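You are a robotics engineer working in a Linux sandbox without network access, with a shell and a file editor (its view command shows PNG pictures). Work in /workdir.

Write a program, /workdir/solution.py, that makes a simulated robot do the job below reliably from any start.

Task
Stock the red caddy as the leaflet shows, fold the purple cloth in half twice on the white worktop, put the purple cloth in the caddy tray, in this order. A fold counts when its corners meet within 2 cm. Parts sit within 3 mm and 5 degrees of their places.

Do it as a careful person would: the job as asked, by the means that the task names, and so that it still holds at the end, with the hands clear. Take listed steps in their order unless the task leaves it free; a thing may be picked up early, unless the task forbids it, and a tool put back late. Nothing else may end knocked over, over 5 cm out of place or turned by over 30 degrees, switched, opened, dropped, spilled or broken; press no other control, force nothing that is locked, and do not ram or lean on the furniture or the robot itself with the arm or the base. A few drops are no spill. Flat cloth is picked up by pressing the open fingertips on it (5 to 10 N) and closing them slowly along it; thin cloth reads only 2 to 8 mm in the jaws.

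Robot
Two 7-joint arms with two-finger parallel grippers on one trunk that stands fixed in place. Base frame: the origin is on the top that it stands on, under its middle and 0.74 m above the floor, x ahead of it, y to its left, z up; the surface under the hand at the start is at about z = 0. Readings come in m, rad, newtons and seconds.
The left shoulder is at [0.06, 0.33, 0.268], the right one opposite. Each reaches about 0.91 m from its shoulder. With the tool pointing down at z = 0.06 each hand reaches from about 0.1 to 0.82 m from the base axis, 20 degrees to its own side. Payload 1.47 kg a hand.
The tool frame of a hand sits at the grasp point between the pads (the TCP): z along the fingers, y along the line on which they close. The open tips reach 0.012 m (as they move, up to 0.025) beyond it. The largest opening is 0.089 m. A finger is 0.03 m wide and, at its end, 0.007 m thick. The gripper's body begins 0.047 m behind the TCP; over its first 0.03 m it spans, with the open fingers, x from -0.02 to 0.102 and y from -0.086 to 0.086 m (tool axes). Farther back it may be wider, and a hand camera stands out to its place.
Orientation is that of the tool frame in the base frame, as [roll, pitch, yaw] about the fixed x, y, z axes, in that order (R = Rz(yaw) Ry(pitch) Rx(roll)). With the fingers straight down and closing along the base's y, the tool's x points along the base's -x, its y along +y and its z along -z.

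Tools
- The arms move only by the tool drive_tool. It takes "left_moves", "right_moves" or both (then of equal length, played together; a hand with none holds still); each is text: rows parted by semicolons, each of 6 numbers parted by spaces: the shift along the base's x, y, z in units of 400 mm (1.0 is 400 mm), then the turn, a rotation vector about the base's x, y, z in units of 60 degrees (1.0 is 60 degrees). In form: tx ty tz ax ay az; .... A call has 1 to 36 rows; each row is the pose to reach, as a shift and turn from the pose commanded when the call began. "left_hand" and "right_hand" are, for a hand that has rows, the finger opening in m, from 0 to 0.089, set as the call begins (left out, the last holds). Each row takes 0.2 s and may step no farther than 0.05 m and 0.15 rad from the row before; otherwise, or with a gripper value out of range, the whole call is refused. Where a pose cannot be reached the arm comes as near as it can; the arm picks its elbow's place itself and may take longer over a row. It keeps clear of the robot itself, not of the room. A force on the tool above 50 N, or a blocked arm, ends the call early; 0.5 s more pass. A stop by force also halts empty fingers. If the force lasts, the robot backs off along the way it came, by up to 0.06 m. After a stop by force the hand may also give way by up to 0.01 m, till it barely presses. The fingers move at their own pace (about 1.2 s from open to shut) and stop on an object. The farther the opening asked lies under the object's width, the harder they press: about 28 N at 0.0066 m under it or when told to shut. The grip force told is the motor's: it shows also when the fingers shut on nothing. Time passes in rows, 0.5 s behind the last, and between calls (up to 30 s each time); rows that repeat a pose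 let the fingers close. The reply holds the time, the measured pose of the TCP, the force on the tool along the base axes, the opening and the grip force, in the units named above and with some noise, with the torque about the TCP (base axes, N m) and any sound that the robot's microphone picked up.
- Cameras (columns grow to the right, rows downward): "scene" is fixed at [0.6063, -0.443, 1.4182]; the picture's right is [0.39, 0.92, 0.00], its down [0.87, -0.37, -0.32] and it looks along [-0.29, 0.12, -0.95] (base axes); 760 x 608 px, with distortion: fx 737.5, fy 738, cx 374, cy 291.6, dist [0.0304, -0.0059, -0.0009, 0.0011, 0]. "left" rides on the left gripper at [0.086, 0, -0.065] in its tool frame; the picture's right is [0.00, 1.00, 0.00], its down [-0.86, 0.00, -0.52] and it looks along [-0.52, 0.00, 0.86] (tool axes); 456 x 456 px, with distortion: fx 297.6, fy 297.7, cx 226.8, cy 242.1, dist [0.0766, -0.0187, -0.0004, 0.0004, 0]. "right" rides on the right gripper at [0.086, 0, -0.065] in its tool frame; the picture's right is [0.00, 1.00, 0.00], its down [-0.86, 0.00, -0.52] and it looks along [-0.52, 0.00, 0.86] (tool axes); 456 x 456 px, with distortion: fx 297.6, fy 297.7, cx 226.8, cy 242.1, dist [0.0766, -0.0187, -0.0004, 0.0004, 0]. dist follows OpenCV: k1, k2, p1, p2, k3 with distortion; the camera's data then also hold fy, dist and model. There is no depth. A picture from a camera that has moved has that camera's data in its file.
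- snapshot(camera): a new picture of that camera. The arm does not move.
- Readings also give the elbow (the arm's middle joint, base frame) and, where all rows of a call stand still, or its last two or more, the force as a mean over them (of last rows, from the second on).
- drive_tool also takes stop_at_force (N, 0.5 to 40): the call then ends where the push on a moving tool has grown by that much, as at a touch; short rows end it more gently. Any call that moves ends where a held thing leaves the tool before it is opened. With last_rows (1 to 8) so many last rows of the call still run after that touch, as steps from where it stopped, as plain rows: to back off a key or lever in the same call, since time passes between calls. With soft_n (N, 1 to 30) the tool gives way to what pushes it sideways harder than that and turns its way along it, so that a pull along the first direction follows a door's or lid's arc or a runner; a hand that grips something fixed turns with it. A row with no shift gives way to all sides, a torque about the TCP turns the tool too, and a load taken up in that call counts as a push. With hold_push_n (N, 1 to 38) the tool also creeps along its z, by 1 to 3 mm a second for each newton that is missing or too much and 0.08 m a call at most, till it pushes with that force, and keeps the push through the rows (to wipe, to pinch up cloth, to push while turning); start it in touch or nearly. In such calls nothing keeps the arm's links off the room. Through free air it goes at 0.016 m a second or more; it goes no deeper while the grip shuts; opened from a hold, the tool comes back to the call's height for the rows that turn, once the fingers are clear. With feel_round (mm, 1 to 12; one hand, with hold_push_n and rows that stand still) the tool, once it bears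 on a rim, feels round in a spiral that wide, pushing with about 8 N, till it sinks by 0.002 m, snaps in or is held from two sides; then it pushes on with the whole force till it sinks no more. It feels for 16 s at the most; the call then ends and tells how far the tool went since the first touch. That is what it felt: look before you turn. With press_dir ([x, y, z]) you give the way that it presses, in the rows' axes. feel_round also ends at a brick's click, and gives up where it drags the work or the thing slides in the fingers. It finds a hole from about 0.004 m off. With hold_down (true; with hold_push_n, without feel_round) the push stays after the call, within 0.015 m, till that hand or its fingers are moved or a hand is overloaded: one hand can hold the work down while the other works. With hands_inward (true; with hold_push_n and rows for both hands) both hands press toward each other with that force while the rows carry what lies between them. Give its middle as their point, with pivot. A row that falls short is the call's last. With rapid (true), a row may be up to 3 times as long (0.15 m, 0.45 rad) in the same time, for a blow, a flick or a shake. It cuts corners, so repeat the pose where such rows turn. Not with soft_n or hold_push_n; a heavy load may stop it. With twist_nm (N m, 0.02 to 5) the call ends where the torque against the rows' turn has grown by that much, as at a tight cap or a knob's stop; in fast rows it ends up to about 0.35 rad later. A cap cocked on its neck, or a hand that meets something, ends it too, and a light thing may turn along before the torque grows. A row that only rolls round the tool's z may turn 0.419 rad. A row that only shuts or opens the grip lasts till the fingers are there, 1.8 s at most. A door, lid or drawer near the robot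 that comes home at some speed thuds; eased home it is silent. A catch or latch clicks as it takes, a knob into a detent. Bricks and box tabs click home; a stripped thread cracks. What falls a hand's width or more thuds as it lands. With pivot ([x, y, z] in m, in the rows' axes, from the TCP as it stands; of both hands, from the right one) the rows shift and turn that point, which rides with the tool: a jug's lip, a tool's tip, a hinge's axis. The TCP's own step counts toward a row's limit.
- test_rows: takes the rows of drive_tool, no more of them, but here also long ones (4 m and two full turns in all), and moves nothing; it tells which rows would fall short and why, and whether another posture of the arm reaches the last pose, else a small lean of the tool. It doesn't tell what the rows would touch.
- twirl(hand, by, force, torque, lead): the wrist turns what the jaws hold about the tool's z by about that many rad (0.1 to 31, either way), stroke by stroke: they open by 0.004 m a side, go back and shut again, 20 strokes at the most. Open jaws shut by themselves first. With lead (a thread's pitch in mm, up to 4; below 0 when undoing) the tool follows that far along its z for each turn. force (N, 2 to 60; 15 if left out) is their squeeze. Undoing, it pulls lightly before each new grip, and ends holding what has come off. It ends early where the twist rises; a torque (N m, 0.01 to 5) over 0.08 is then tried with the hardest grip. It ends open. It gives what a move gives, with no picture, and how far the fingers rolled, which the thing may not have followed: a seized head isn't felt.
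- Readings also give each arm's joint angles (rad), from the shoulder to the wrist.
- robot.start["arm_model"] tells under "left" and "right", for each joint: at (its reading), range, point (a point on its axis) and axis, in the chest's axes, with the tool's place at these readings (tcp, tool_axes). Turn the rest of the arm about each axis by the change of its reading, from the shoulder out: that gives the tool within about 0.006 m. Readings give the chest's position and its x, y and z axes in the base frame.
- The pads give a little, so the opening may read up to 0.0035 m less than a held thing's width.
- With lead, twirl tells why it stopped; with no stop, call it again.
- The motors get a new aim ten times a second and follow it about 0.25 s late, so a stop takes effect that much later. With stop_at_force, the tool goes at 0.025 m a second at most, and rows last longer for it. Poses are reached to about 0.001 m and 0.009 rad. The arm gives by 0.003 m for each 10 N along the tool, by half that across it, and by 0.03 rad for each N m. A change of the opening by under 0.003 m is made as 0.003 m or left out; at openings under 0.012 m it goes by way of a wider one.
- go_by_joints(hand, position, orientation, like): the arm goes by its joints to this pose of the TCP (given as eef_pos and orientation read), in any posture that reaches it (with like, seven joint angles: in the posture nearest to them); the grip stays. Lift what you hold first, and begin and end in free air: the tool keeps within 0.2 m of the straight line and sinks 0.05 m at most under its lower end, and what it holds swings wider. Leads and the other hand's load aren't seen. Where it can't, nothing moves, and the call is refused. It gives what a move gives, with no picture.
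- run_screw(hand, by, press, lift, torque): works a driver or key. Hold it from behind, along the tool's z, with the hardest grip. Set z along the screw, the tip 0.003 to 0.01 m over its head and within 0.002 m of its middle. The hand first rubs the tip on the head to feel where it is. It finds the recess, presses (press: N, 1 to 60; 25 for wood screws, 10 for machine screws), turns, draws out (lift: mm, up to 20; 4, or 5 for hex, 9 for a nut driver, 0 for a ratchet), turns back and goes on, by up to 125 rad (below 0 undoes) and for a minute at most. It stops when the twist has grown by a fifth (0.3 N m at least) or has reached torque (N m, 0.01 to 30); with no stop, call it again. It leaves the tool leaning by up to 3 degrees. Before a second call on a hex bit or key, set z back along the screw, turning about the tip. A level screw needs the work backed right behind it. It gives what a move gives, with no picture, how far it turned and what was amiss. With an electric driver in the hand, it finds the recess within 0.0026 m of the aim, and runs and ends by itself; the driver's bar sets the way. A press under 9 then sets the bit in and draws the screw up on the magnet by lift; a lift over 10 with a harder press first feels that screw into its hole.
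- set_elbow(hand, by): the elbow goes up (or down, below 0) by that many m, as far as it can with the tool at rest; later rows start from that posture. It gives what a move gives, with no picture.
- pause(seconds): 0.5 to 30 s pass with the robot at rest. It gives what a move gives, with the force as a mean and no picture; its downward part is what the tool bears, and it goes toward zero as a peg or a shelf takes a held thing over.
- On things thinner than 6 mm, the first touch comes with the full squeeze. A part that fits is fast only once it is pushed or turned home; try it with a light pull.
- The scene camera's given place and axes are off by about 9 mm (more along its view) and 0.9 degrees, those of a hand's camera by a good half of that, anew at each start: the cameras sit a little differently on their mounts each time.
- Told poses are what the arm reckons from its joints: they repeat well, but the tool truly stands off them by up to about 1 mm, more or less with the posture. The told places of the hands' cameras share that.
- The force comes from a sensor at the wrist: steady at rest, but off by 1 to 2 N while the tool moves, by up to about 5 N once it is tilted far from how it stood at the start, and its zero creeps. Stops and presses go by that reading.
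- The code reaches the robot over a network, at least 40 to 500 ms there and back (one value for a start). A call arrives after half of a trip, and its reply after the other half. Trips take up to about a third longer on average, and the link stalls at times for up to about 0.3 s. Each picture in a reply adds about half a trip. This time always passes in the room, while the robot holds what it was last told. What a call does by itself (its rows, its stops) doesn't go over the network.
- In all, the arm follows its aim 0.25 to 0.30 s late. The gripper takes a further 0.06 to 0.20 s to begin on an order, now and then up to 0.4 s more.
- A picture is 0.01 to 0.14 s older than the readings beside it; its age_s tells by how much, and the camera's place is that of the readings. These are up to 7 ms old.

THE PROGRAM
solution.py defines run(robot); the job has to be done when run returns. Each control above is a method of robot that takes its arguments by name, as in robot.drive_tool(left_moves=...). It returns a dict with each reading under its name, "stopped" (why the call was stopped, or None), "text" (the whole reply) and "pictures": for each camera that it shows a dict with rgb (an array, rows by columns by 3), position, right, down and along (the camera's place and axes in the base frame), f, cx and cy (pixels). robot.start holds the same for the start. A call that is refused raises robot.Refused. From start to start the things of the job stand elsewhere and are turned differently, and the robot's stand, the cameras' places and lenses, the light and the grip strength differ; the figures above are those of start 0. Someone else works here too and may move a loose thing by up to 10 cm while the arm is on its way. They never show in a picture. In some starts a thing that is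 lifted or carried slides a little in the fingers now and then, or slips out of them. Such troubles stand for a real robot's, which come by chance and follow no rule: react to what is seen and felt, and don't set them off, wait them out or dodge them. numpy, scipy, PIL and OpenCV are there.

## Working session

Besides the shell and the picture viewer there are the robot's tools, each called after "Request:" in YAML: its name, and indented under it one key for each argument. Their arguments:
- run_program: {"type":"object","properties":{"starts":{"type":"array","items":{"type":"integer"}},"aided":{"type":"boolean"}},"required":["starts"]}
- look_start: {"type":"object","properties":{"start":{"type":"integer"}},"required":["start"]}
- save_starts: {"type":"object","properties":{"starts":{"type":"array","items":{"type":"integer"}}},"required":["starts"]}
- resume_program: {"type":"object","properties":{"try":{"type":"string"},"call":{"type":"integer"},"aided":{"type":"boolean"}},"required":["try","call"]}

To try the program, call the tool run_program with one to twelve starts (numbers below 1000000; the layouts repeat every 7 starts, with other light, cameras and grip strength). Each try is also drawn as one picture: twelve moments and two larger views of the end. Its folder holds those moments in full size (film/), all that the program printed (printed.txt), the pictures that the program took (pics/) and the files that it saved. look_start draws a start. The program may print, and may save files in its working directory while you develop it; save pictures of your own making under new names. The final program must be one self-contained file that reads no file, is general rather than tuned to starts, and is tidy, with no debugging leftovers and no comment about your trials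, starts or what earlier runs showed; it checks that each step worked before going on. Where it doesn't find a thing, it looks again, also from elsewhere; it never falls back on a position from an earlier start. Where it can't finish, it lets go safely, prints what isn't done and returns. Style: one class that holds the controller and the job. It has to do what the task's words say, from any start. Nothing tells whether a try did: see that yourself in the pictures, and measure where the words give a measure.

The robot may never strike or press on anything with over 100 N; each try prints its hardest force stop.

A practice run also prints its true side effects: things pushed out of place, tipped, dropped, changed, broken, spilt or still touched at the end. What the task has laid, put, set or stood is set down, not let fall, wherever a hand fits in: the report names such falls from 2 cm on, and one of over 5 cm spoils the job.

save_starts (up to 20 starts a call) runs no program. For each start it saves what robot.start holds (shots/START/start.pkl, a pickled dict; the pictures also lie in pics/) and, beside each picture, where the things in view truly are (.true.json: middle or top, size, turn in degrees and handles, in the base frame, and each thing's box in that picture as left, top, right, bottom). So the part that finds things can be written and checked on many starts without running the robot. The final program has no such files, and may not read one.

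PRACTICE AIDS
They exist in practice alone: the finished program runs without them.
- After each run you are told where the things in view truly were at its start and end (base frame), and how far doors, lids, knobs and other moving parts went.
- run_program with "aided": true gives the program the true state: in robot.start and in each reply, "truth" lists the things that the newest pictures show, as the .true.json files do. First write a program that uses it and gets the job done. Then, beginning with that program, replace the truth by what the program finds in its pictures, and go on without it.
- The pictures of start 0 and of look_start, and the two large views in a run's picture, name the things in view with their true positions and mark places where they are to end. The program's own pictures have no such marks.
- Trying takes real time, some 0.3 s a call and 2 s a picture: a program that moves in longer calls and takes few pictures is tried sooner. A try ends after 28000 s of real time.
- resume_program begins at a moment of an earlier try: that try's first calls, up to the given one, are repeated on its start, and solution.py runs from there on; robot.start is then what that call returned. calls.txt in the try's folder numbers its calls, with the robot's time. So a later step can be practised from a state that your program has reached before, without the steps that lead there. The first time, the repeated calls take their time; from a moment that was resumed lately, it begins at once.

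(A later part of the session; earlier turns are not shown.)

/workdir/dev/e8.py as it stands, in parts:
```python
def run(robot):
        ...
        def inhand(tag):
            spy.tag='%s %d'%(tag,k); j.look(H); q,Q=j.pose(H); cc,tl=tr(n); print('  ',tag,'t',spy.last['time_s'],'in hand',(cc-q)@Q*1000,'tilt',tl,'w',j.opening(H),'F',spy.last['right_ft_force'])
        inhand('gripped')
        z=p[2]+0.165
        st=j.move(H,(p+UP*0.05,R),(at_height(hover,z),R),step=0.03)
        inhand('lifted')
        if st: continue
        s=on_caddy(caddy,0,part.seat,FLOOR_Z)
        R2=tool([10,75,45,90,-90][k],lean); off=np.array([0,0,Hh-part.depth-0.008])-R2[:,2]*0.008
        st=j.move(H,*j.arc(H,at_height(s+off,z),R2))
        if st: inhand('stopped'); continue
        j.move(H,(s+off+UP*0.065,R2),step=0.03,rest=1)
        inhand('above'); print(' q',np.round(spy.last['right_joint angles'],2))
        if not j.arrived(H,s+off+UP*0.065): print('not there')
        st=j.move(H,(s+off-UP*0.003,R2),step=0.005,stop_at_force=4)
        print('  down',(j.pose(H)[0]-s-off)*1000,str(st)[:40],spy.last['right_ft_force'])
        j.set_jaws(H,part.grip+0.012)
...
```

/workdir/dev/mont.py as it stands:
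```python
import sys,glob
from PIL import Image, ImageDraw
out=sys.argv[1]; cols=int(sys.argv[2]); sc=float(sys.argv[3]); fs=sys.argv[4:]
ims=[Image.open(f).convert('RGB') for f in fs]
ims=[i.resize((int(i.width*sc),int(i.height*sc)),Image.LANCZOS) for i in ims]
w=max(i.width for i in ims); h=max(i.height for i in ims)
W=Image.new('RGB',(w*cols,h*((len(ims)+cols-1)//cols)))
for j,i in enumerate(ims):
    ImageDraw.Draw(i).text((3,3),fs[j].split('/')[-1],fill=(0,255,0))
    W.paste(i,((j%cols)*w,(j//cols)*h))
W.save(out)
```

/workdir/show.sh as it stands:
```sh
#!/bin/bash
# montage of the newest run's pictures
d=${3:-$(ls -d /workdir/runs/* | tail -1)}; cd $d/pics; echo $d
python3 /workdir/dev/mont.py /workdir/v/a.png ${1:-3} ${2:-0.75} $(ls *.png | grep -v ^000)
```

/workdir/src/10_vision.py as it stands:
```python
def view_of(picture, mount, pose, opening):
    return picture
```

Request:
run_program:
  starts: [20,21,22,23]
  aided: true

```text
start 20: the program ran to its end; ended at 181 s after 96 calls; force stops 0; side effects: none; picture: runs/010_start20/film.png
truly, at the start (base frame, m): cleaner can middle [0.228, -0.463, 0.067], turned 131.0 degrees; dye can middle [0.075, -0.676, 0.067], turned 136.0 degrees; developer can middle [0.033, -0.518, 0.067], turned 167.0 degrees; pocket lamp middle [0.115, -0.518, 0.052], turned 96.0 degrees; marking crayon middle [0.355, -0.521, 0.043], turned 116.0 degrees; purple cloth middle [0.227, -0.266, 0.019], its own corners [[0.198, -0.319, 0.001], [0.143, -0.22, 0.001], [0.334, -0.242, 0.001], [0.223, -0.389, 0.002]], 28% lying open; white worktop top [0.044, -0.24, 0.0], turned 90.0 degrees; caddy tray top [0.254, 0.095, 0.004], turned 90.0 degrees; clipboard middle [-0.148, -0.73, 0.009],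 turned 94.0 degrees; red caddy middle [0.217, 0.095, 0.021], turned 90.0 degrees
truly, at the end (base frame, m): cleaner can middle [0.107, -0.004, 0.071], turned 179.0 degrees; dye can middle [0.107, 0.057, 0.071], turned -61.0 degrees; developer can middle [0.289, 0.06, 0.071], turned -78.0 degrees; pocket lamp middle [0.107, 0.106, 0.056], turned -101.0 degrees; marking crayon middle [0.107, 0.205, 0.047], turned 59.0 degrees; purple cloth middle [0.227, -0.266, 0.019], its own corners [[0.198, -0.319, 0.001], [0.143, -0.22, 0.001], [0.334, -0.242, 0.001], [0.223, -0.389, 0.002]], 28% lying open; white worktop top [0.044, -0.24, 0.0], turned 90.0 degrees; caddy tray top [0.255, 0.095, 0.004], turned 90.0 degrees
, -1.4]
 q [ 0.91 -0.48  0.5   2.6   0.27  0.98  1.03]
  down [-0.4 -0.7  0.2] stopped in row 14 (right hand): the forc [0.2, 0.6, -1.9]
  placed [ 0.  -0.5 -0. ] 0
dye can [ 0.075 -0.676  0.   ] r 0.346 lean 0 roll 0 clear 0.020
 q [-0.54 -0.61 -0.9   2.51 -0.53  1.1   0.44]
 grip 0.0512 20.6
   gripped t 74.1 in hand [ 0.4803  0.5945 39.102 ] tilt 0 w 0.0512 F [-0.2, 0.2, 0.4]
   lifted t 77.1 in hand [-0.0131 -0.1199 44.4007] tilt 2 w 0.0512 F [0.0, 0.0, -1.8]
   above t 86.4 in hand [ 0.4455 -0.0965 44.6009] tilt 2 w 0.0512 F [-0.1, 0.1, -1.7]
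 q [ 0.97 -0.22  0.46  2.41  0.12  0.93  0.05]
  down [0.1 0.9 6.2] stopped in row 14 (right hand): the forc [0.1, 0.2, -2.1]
  placed [ 0.  -0.5 -0. ] 0
developer can [ 0.033 -0.518  0.   ] r 0.190 lean 8 roll 0 clear 0.012
 q [-0.91 -1.04 -0.68  2.77 -0.52  1.46  0.55]
 grip 0.0516 20.3
   gripped t 105.5 in hand [ 4.3521  0.1669 38.7666] tilt 0 w 0.0516 F [-0.2, 0.6, 0.6]
   lifted t 107.9 in hand [ 4.5049  0.6685 38.2413] tilt 0 w 0.0516 F [-0.2, 0.6, -2.0]
  [114.8] lifted 2 drive_tool right [0.2256 0.1044 0.2704] w 0.0168 F [0.1, 0.2, -0.1] q [0.62 0.06 0.56 1.84 0.04 1.36 0.6 ]  stopped in row 29 (right hand): the held thing left the tool; the commanded pose is now the measured one
  [114.8] SOUND heard: thud
   stopped t 114.8 in hand [ 55.3666  71.4596 193.8539] tilt 0 w 0.0168 F [0.1, 0.2, -0.1]
pocket lamp [ 0.115 -0.518  0.   ] r 0.196 lean 8 roll 0 clear 0.020
 q [-0.69 -0.89 -0.53  2.76 -0.37  1.36  0.39]
 grip 0.0332 20.9
   gripped t 126.5 in hand [ 4.9755  0.2014 43.1257] tilt 0 w 0.0332 F [0.2, 0.8, 0.6]
   lifted t 128.8 in hand [ 5.0198  0.0205 42.6167] tilt 0 w 0.0332 F [0.0, 0.7, -0.5]
   above t 137.1 in hand [ 5.5334 -0.0263 44.8641] tilt 0 w 0.0332 F [0.1, -0.1, -0.8]
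 q [ 0.78  0.1   0.71  2.12 -0.09  1.09 -0.04]
  down [ 0.1    -0.1134  3.9779] stopped in row 14 (right hand): the forc [0.2, 0.5, 1.0]
  placed [ 0. -1.  0.] 0
marking crayon [ 0.355 -0.521  0.   ] r 0.351 lean 0 roll 0 clear 0.020
 q [-0.28 -0.36 -0.28  2.52 -0.11  0.98  0.1 ]
 grip 0.0236 21.0
   gripped t 155.6 in hand [ 0.0718  0.6138 38.0992] tilt 0 w 0.0236 F [0.0, 0.4, 0.4]
   lifted t 158.7 in hand [ 0.4987 -0.0176 38.4981] tilt 0 w 0.0236 F [0.0, 0.2, -0.5]
   above t 166.8 in hand [ 0.1877 -0.3097 37.4984] tilt 1 w 0.0236 F [0.1, 0.0, -0.1]
 q [ 1.4   0.3   0.09  1.9  -0.03  0.94  3.07]
  down [0.6 0.5 0. ] stopped in row 14 (right hand): the forc [-0.1, 0.6, 0.8]
  placed [0.  0.5 0. ] 0
real 136.23937964439392

start 21: the program ran to its end; ended at 165 s after 101 calls; force stops 0; side effects: none; picture: runs/010_start21/film.png
truly, at the start (base frame, m): cleaner can middle [0.195, -0.527, 0.067], turned 83.0 degrees; dye can middle [0.066, -0.681, 0.067], turned 103.0 degrees; developer can middle [0.158, -0.412, 0.067], turned 142.0 degrees; pocket lamp middle [0.324, -0.622, 0.052], turned 75.0 degrees; marking crayon middle [0.267, -0.491, 0.043], turned 96.0 degrees; purple cloth middle [0.227, -0.266, 0.019], its own corners [[0.198, -0.319, 0.001], [0.143, -0.22, 0.001], [0.334, -0.243, 0.001], [0.223, -0.389, 0.002]], 28% lying open; white worktop top [0.044, -0.24, 0.0], turned 90.0 degrees; caddy tray top [0.255, 0.095, 0.004], turned 90.0 degrees; clipboard middle [-0.148, -0.73, 0.009], turned 94.0 degrees; red caddy middle [0.217, 0.095, 0.021], turned 90.0 degrees
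truly, at the end (base frame, m): cleaner can middle [0.108, -0.004, 0.071], turned 148.0 degrees; dye can middle [0.108, 0.058, 0.071], turned -93.0 degrees; developer can middle [0.107, 0.157, 0.071], turned -133.0 degrees; pocket lamp middle [0.107, 0.108, 0.056], turned -147.0 degrees; marking crayon middle [0.107, 0.205, 0.047], turned 43.0 degrees; purple cloth middle [0.227, -0.266, 0.019], its own corners [[0.198, -0.319, 0.001], [0.143, -0.22, 0.001], [0.334, -0.243, 0.001], [0.223, -0.389, 0.002]], 28% lying open; white worktop top [0.044, -0.24, 0.0], turned 90.0 degrees; caddy tray top [0.255, 0.095, 0.004], turned 90.0 degrees; leaflet middle [-0.211, 1.09, 0.133], turned 90.0 degrees
 0 w 0.0516 F [0.1, -0.2, -1.4]
   above t 46.5 in hand [ 0.2476  0.3235 38.802 ] tilt 0 w 0.0516 F [0.0, -0.1, -1.9]
 q [ 0.9  -0.47  0.51  2.6   0.26  0.98  1.04]
  down [-0.2 -0.3 -0.1] stopped in row 14 (right hand): the forc [-0.1, 0.1, -1.8]
  placed [ 1.  -0.5 -0. ] 0
dye can [ 0.066 -0.681  0.   ] r 0.351 lean 0 roll 0 clear 0.020
 q [-0.56 -0.58 -0.92  2.49 -0.51  1.09  0.42]
 grip 0.0513 20.8
   gripped t 63.5 in hand [ 0.7559  0.1526 38.997 ] tilt 0 w 0.0513 F [-0.2, 0.2, 0.1]
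   lifted t 65.5 in hand [ 0.988   0.4791 39.2948] tilt 0 w 0.0513 F [0.2, -0.1, -2.0]
   above t 74.6 in hand [ 0.3806 -0.0342 38.5994] tilt 0 w 0.0513 F [0.1, 0.1, -2.0]
 q [ 0.94 -0.22  0.49  2.41  0.13  0.94  0.03]
  down [0.4 0.3 0.5] stopped in row 14 (right hand): the forc [0.2, 0.2, -2.1]
  placed [ 1.   0.5 -0. ] 0
developer can [ 0.158 -0.412  0.   ] r 0.128 lean 14 roll 0 clear 0.020
 q [-0.26 -1.05 -0.37  2.86 -0.25  1.55  0.32]
 grip 0.0521 20.5
   gripped t 90.6 in hand [ 7.3627 -0.1088 37.7394] tilt 0 w 0.0521 F [-0.3, 0.1, 0.4]
   lifted t 92.6 in hand [ 7.5577  0.7718 37.0711] tilt 0 w 0.0521 F [-0.8, 0.1, -2.1]
   above t 99.5 in hand [ 7.3047  0.1323 37.7437] tilt 0 w 0.0521 F [-0.4, -0.3, -2.0]
 q [ 0.86  0.32  0.61  1.84 -0.03  1.23  0.7 ]
  down [-0.0685 -0.0685 -0.0624] stopped in row 14 (right hand): the forc [-0.4, -0.1, -1.8]
  placed [ 0.   0.5 -0. ] 0
pocket lamp [ 0.324 -0.622  0.   ] r 0.394 lean 0 roll 0 clear 0.020
 q [-0.37 -0.22 -0.45  2.38 -0.11  0.96  0.09]
 grip 0.0332 21.3
   gripped t 116.5 in hand [ 0.7562  0.171  42.499 ] tilt 1 w 0.0332 F [0.1, 0.2, 0.0]
   lifted t 118.5 in hand [ 1.3247 -0.067  42.6964] tilt 1 w 0.0332 F [0.0, 0.0, -1.0]
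   above t 126.4 in hand [ 1.0858  0.4797 42.6957] tilt 1 w 0.0332 F [-0.4, 0.0, -0.7]
 q [ 0.74 -0.02  0.72  2.26  0.03  0.91 -0.13]
  down [ 0.1  0.3 -0.5] stopped in row 14 (right hand): the forc [0.2, 0.1, 0.0]
  placed [0. 1. 0.] 0
marking crayon [ 0.267 -0.491  0.   ] r 0.262 lean 0 roll 0 clear 0.020
 q [-0.41 -0.73 -0.24  2.77 -0.18  1.1   0.15]
 grip 0.024 20.8
   gripped t 142.3 in hand [ 1.028  -0.0391 37.6966] tilt 0 w 0.024 F [0.1, 0.0, 0.2]
   lifted t 144.3 in hand [ 2.0609  0.1856 37.6996] tilt 0 w 0.024 F [0.1, 0.0, -0.7]
   above t 152.2 in hand [ 1.3918 -0.7344 37.5947] tilt 0 w 0.024 F [0.2, 0.1, -0.3]
 q [ 1.45  0.3   0.04  1.9  -0.01  0.94  3.06]
  down [-0.4  0.4  7.1] stopped in row 14 (right hand): the forc [0.3, 1.1, 0.8]
  placed [0.  0.5 0. ] 0
real 128.14511227607727

start 22: the program ran to its end; ended at 171 s after 101 calls; force stops 0; side effects: none; picture: runs/010_start22/film.png
truly, at the start (base frame, m): cleaner can middle [0.162, -0.429, 0.067], turned 122.0 degrees; dye can middle [0.072, -0.643, 0.067], turned 143.0 degrees; developer can middle [-0.009, -0.491, 0.067], turned 146.0 degrees; pocket lamp middle [0.207, -0.605, 0.052], turned 119.0 degrees; marking crayon middle [0.259, -0.405, 0.043], turned 79.0 degrees; purple cloth middle [0.227, -0.266, 0.019], its own corners [[0.198, -0.319, 0.001], [0.143, -0.22, 0.001], [0.334, -0.242, 0.001], [0.223, -0.389, 0.002]], 28% lying open; white worktop top [0.044, -0.24, 0.0], turned 90.0 degrees; caddy tray top [0.254, 0.095, 0.004], turned 90.0 degrees; clipboard middle [-0.148, -0.73, 0.009], turned 94.0 degrees; red caddy middle [0.217, 0.095, 0.021], turned 90.0 degrees
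truly, at the end (base frame, m): cleaner can middle [0.107, -0.002, 0.071], turned 176.0 degrees; dye can middle [0.107, 0.057, 0.071], turned -61.0 degrees; developer can middle [0.107, 0.157, 0.071], turned -56.0 degrees; pocket lamp middle [0.107, 0.109, 0.056], turned -79.0 degrees; marking crayon middle [0.107, 0.206, 0.047], turned 11.0 degrees; purple cloth middle [0.227, -0.266, 0.019], its own corners [[0.198, -0.319, 0.001], [0.143, -0.22, 0.001], [0.334, -0.242, 0.001], [0.223, -0.389, 0.002]], 28% lying open; white worktop top [0.044, -0.24, 0.0], turned 90.0 degrees; caddy tray top [0.254, 0.095, 0.004], turned 90.0 degrees
[-0.5, 0.5, -1.6]
   above t 49.2 in hand [ 7.6249  0.0014 38.1932] tilt 0 w 0.0504 F [-0.2, 0.2, -1.6]
 q [ 0.94 -0.34  0.33  2.52  0.37  1.1   0.88]
  down [-0.206   0.1639  0.1376] stopped in row 14 (right hand): the forc [0.0, 0.3, -1.8]
  placed [ 0.   1.5 -0. ] 0
dye can [ 0.072 -0.643  0.   ] r 0.314 lean 0 roll 0 clear 0.020
 q [-0.57 -0.76 -0.86  2.6  -0.6   1.18  0.52]
 grip 0.0521 26.6
   gripped t 66.7 in hand [ 0.1243 -0.8752 38.9964] tilt 0 w 0.0521 F [-0.3, 0.0, 0.3]
   lifted t 68.7 in hand [ 0.3707  0.0317 38.8999] tilt 0 w 0.0521 F [-0.2, 0.1, -1.4]
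   above t 76.8 in hand [ 0.1038 -0.0261 44.6003] tilt 2 w 0.0511 F [0.0, 0.1, -1.6]
 q [ 0.97 -0.22  0.46  2.42  0.12  0.93  0.04]
  down [ 0.2 -0.3  5.7] stopped in row 14 (right hand): the forc [0.3, 0.3, -2.0]
  placed [ 0.  -0.5 -0. ] 0
developer can [-0.009 -0.491  0.   ] r 0.175 lean 8 roll 0 clear 0.020
 q [-1.11 -1.16 -0.7   2.79 -0.56  1.55  0.63]
 grip 0.0511 27.5
   gripped t 95.1 in hand [ 4.6219 -0.0089 38.6333] tilt 0 w 0.0511 F [-0.5, 0.2, 0.5]
   lifted t 97.2 in hand [ 4.4744 -0.2292 38.1482] tilt 0 w 0.0511 F [-0.1, 0.3, -1.9]
   above t 106.5 in hand [ 4.713  -0.9234 38.2124] tilt 0 w 0.0511 F [-0.1, 0.2, -1.6]
 q [ 0.78  0.26  0.71  1.93 -0.09  1.13  0.74]
  down [-0.0873 -0.1873 -0.1221] stopped in row 14 (right hand): the forc [-0.1, 0.1, -1.3]
  placed [ 0.   0.5 -0. ] 0
pocket lamp [ 0.207 -0.605  0.   ] r 0.312 lean 0 roll 0 clear 0.020
 q [-0.59 -0.56 -0.46  2.63 -0.28  1.04  0.24]
 grip 0.0336 27.8
   gripped t 123.9 in hand [ 0.9609 -0.6639 43.1011] tilt 0 w 0.0336 F [0.0, 0.0, 0.6]
   lifted t 125.9 in hand [ 1.4382 -0.2036 43.299 ] tilt 0 w 0.0336 F [-0.1, -0.1, -0.6]
   above t 133.8 in hand [ 1.9009 -0.4246 48.5998] tilt 0 w 0.0331 F [0.3, 0.3, -0.4]
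 q [ 0.71 -0.03  0.75  2.26  0.02  0.9  -0.13]
  down [-0.1  0.1  6.1] stopped in row 14 (right hand): the forc [0.4, -0.4, 0.8]
  placed [0. 2. 0.] 0
marking crayon [ 0.259 -0.405  0.   ] r 0.213 lean 0 roll 0 clear 0.020
 q [-0.25 -0.87 -0.1   2.85 -0.08  1.16  0.08]
 grip 0.0235 27.5
   gripped t 149.0 in hand [ 0.2165  0.271  38.3001] tilt 0 w 0.0235 F [-0.1, 0.3, 0.4]
   lifted t 151.1 in hand [ 0.2887  0.4569 37.5   ] tilt 0 w 0.0235 F [-0.1, 0.3, -0.2]
   above t 158.7 in hand [-1.7999  0.5358 37.6983] tilt 0 w 0.0235 F [0.3, 0.1, -0.4]
 q [ 1.46  0.3   0.03  1.89 -0.01  0.95  3.06]
  down [0.3 0.5 5.9] stopped in row 14 (right hand): the forc [-0.2, 0.1, 0.6]
  placed [0.  1.5 0. ] 0
real 135.3156452178955

start 23: the program ran to its end; ended at 176 s after 101 calls; force stops 0; side effects: none; picture: runs/010_start23/film.png
truly, at the start (base frame, m): cleaner can middle [0.177, -0.435, 0.067], turned 121.0 degrees; dye can middle [0.082, -0.662, 0.067], turned 121.0 degrees; developer can middle [0.086, -0.477, 0.067], turned 155.0 degrees; pocket lamp middle [0.163, -0.543, 0.052], turned 89.0 degrees; marking crayon middle [0.228, -0.609, 0.043], turned 125.0 degrees; purple cloth middle [0.227, -0.266, 0.019], its own corners [[0.198, -0.319, 0.001], [0.143, -0.22, 0.001], [0.334, -0.242, 0.001], [0.223, -0.389, 0.002]], 28% lying open; white worktop top [0.044, -0.24, 0.0], turned 90.0 degrees; caddy tray top [0.254, 0.095, 0.004], turned 90.0 degrees; clipboard middle [-0.148, -0.73, 0.009], turned 94.0 degrees; red caddy middle [0.217, 0.095, 0.021], turned 90.0 degrees
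truly, at the end (base frame, m): cleaner can middle [0.107, -0.002, 0.071], turned 158.0 degrees; dye can middle [0.107, 0.058, 0.071], turned -75.0 degrees; developer can middle [0.107, 0.157, 0.071], turned -79.0 degrees; pocket lamp middle [0.108, 0.107, 0.056], turned -119.0 degrees; marking crayon middle [0.107, 0.206, 0.047], turned 96.0 degrees; purple cloth middle [0.227, -0.266, 0.019], its own corners [[0.198, -0.319, 0.001], [0.143, -0.22, 0.001], [0.334, -0.242, 0.001], [0.223, -0.389, 0.002]], 28% lying open; white worktop top [0.044, -0.24, 0.0], turned 90.0 degrees; caddy tray top [0.254, 0.095, 0.004], turned 90.0 degrees
1, 0.3, -1.9]
   above t 51.0 in hand [ 7.2445 -0.8847 38.7019] tilt 0 w 0.0514 F [0.1, 0.1, -1.4]
 q [ 0.92 -0.35  0.34  2.52  0.37  1.1   0.87]
  down [-0.106   0.4639  0.9376] stopped in row 14 (right hand): the forc [0.1, -0.2, -1.8]
  placed [ 0.   1.5 -0. ] 0
dye can [ 0.082 -0.662  0.   ] r 0.333 lean 0 roll 0 clear 0.020
 q [-0.54 -0.66 -0.88  2.55 -0.56  1.13  0.47]
 grip 0.0511 26.9
   gripped t 69.1 in hand [-0.3929 -0.2643 38.7993] tilt 0 w 0.0511 F [-0.2, 0.1, 0.5]
   lifted t 71.3 in hand [-1.1083 -0.4142 38.1011] tilt 0 w 0.0511 F [-0.3, -0.2, -1.7]
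   above t 79.8 in hand [-0.0354 -0.6657 43.6979] tilt 1 w 0.0511 F [0.4, -0.1, -1.9]
 q [ 0.99 -0.22  0.45  2.41  0.11  0.93  0.06]
  down [ 0.1 -0.2  4.6] stopped in row 14 (right hand): the forc [0.3, -0.1, -1.8]
  placed [ 0.   0.5 -0. ] 0
developer can [ 0.086 -0.477  0.   ] r 0.149 lean 14 roll 0 clear 0.020
 q [-0.68 -1.05 -0.61  2.79 -0.41  1.56  0.51]
 grip 0.0522 27.2
   gripped t 97.7 in hand [ 7.4739 -0.1973 38.3343] tilt 0 w 0.0522 F [0.6, 0.0, 0.4]
   lifted t 99.9 in hand [ 6.9691  0.03   38.1514] tilt 0 w 0.0522 F [0.3, 0.0, -1.6]
   above t 108.2 in hand [ 6.8521 -0.6887 38.0701] tilt 0 w 0.0522 F [0.2, -0.2, -1.7]
 q [ 0.87  0.32  0.61  1.83 -0.03  1.23  0.7 ]
  down [ 0.8315 -0.1685  0.3376] stopped in row 14 (right hand): the forc [1.3, -0.4, -2.0]
  placed [ 0.   0.5 -0. ] 0
pocket lamp [ 0.163 -0.543  0.   ] r 0.237 lean 0 roll 0 clear 0.020
 q [-0.61 -0.82 -0.47  2.77 -0.37  1.16  0.33]
 grip 0.0337 27.9
   gripped t 126.1 in hand [ 0.9313 -0.2568 43.2963] tilt 1 w 0.0337 F [0.1, -0.2, 1.2]
   lifted t 128.3 in hand [ 1.7366 -0.2213 43.3935] tilt 1 w 0.0337 F [0.3, -0.2, -0.8]
   above t 136.0 in hand [ 1.0133 -1.1435 43.5065] tilt 1 w 0.0337 F [0.2, -0.2, -0.9]
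 q [ 0.77 -0.03  0.69  2.26  0.03  0.9  -0.13]
  down [-1.3 -0.1 38. ] stopped in row 8 (right hand): the force [0.4, -0.2, 0.7]
  placed [1. 0. 0.] 0
marking crayon [ 0.228 -0.609  0.   ] r 0.326 lean 0 roll 0 clear 0.020
 q [-0.55 -0.49 -0.45  2.59 -0.24  1.02  0.2 ]
 grip 0.0241 27.7
   gripped t 152.2 in hand [ 0.5439 -0.3843 37.898 ] tilt 1 w 0.0241 F [-0.1, 0.0, 0.3]
   lifted t 154.4 in hand [ 0.7103  0.3476 37.1982] tilt 1 w 0.0241 F [0.2, -0.1, -0.2]
   above t 163.2 in hand [-1.2261  0.3318 38.1031] tilt 1 w 0.0241 F [0.1, -0.3, -0.1]
 q [ 1.4   0.3   0.09  1.89 -0.03  0.95  3.07]
  down [1.1 0.5 6.4] stopped in row 14 (right hand): the forc [1.4, -0.1, 0.9]
  placed [0.  1.5 0. ] 0
real 134.8145875930786
```

```bash
cd /workdir; grep -h -i "moved\|short\|refus\|sound" runs/010_*/printed.txt | cut -c1-200; head -14 runs/010_start20/printed.txt | cut -c1-150; ./show.sh 6 0.58 runs/010_start20
```

```text
  [114.8] SOUND heard: thud
L True [ 0.42 -0.49  0.02  2.39  0.46  1.19 -0.3 ]
L True [ 0.75 -0.61  0.01  2.73  0.32  1.17  0.41]
L True [ 1.03 -0.3   0.07  2.44  0.22  1.24 -0.33]
L True [ 0.18 -0.77  0.    2.79  0.43  1.37  0.44]
True
S True
S True
S True
R True
R True
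R True
R True
cleaner can [ 0.228 -0.463  0.   ] r 0.214 lean 0 roll 0 clear 0.020
 q [ 0.02 -1.02 -0.61  2.81 -0.53  1.3   0.5 ]
runs/010_start20
```

View /workdir/v/a.png

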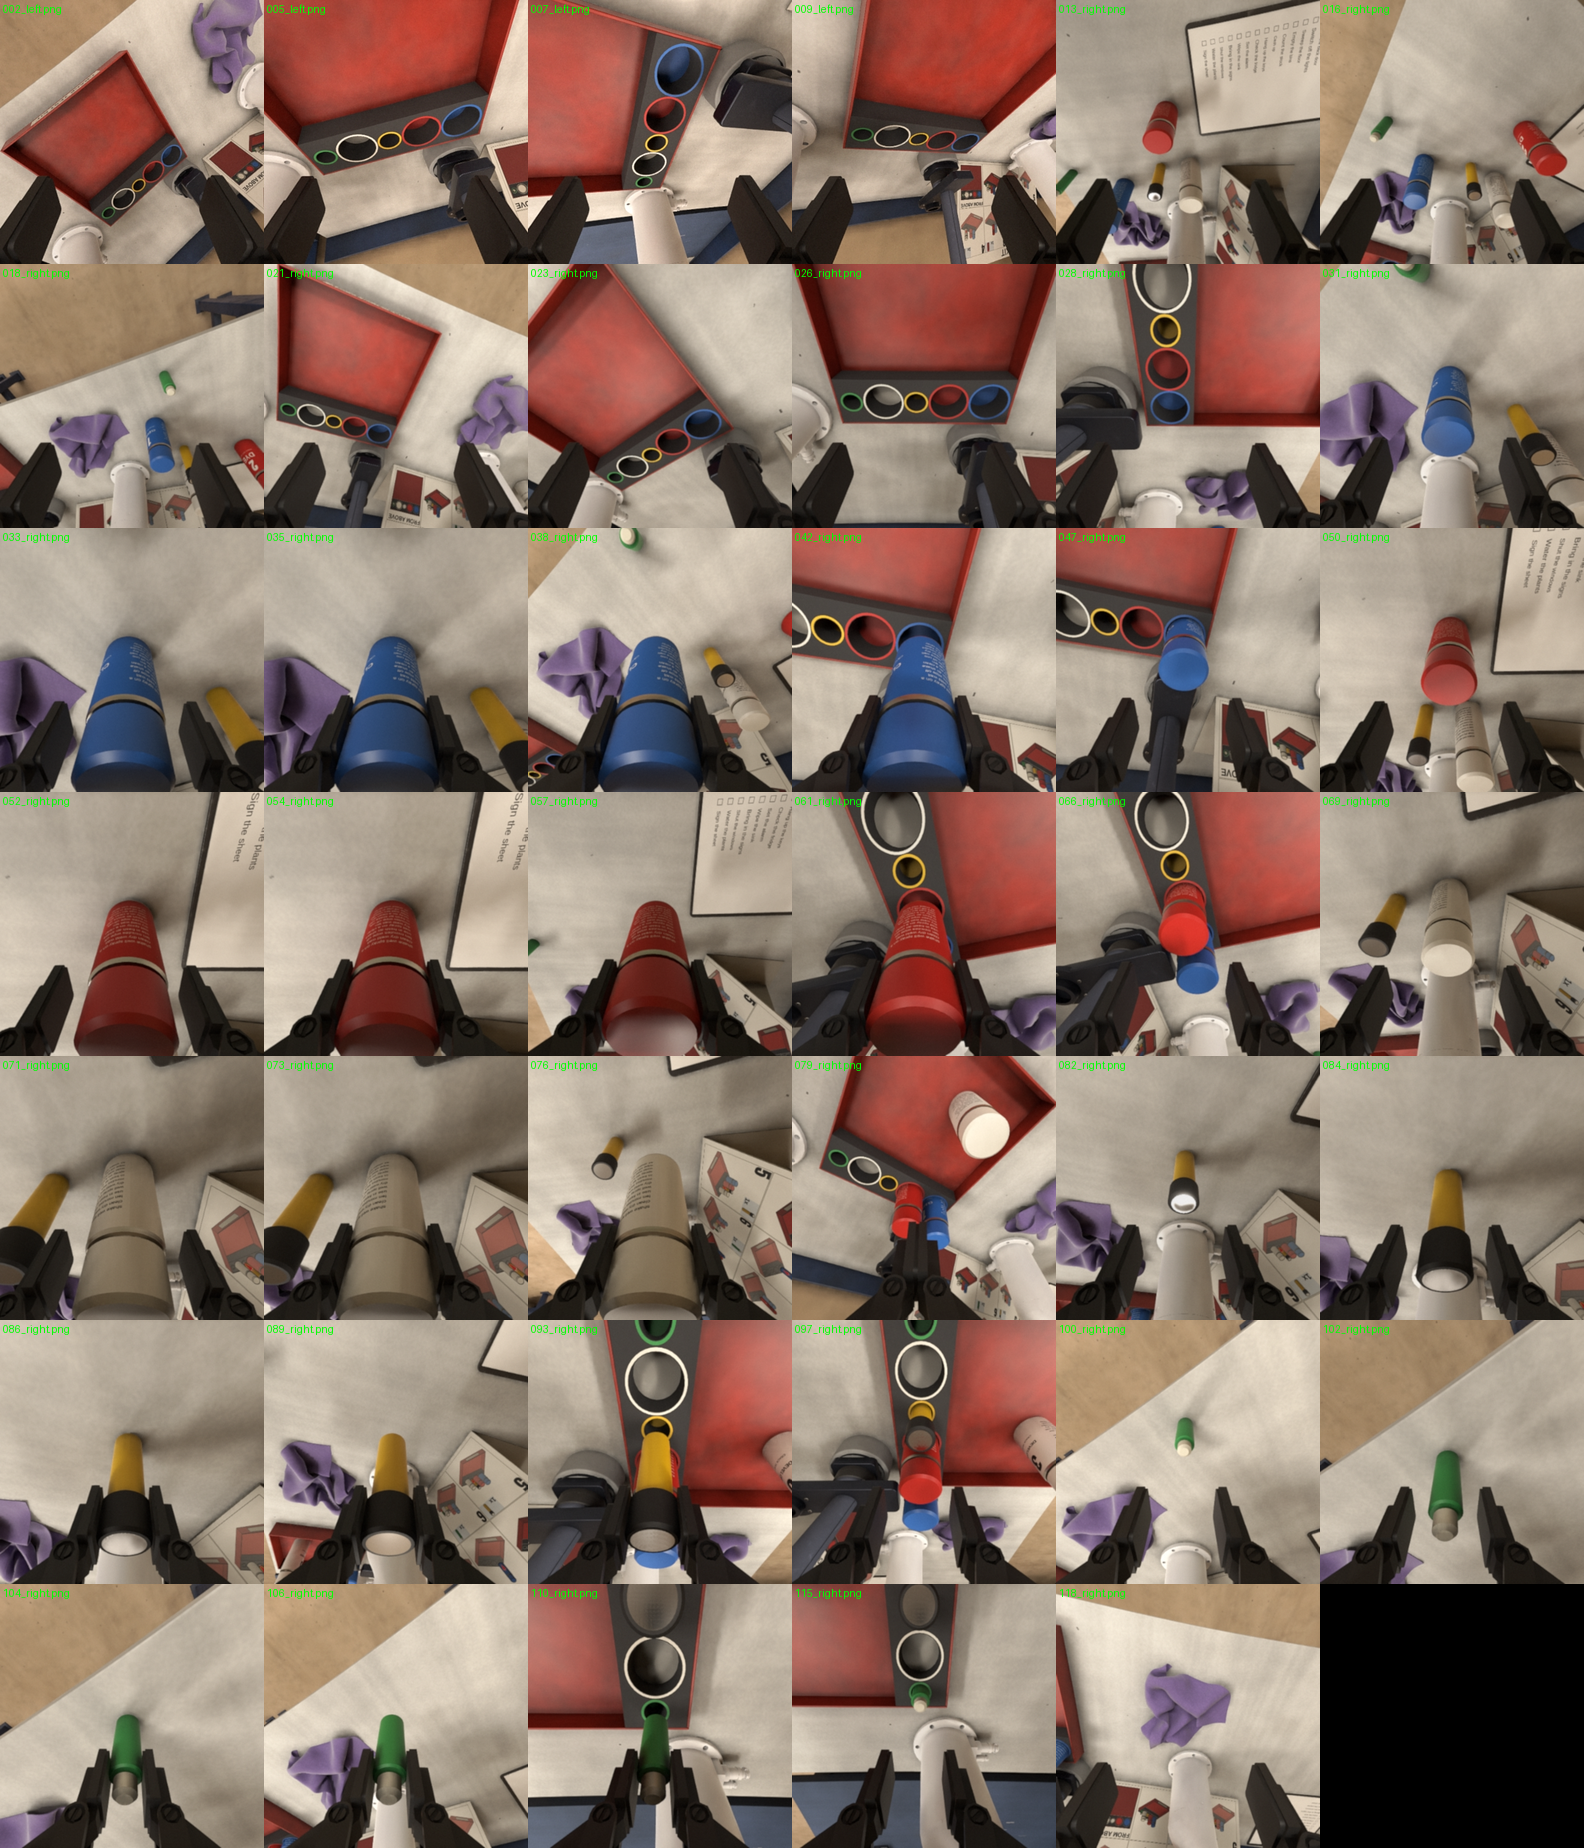

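```bash
cd /workdir; cat >> dev/dbg.py <<'EOF'
import builtins
_logf=[None]
def print(*a,**k):
    if _logf[0] is None: _logf[0]=open('log.txt','w')
    builtins.print(*a,**k,file=_logf[0]); _logf[0].flush()
EOF
sed -i 's/\[10,75,45,90,-90\]/[10,75,45,90,-80]/' dev/e8.py
./mk.sh src/00_head.py src/10_vision.py src/20_motion.py dev/model.py dev/dbg.py dev/e8.py; python3 -c "import solution"
```

```text
(no output)
```

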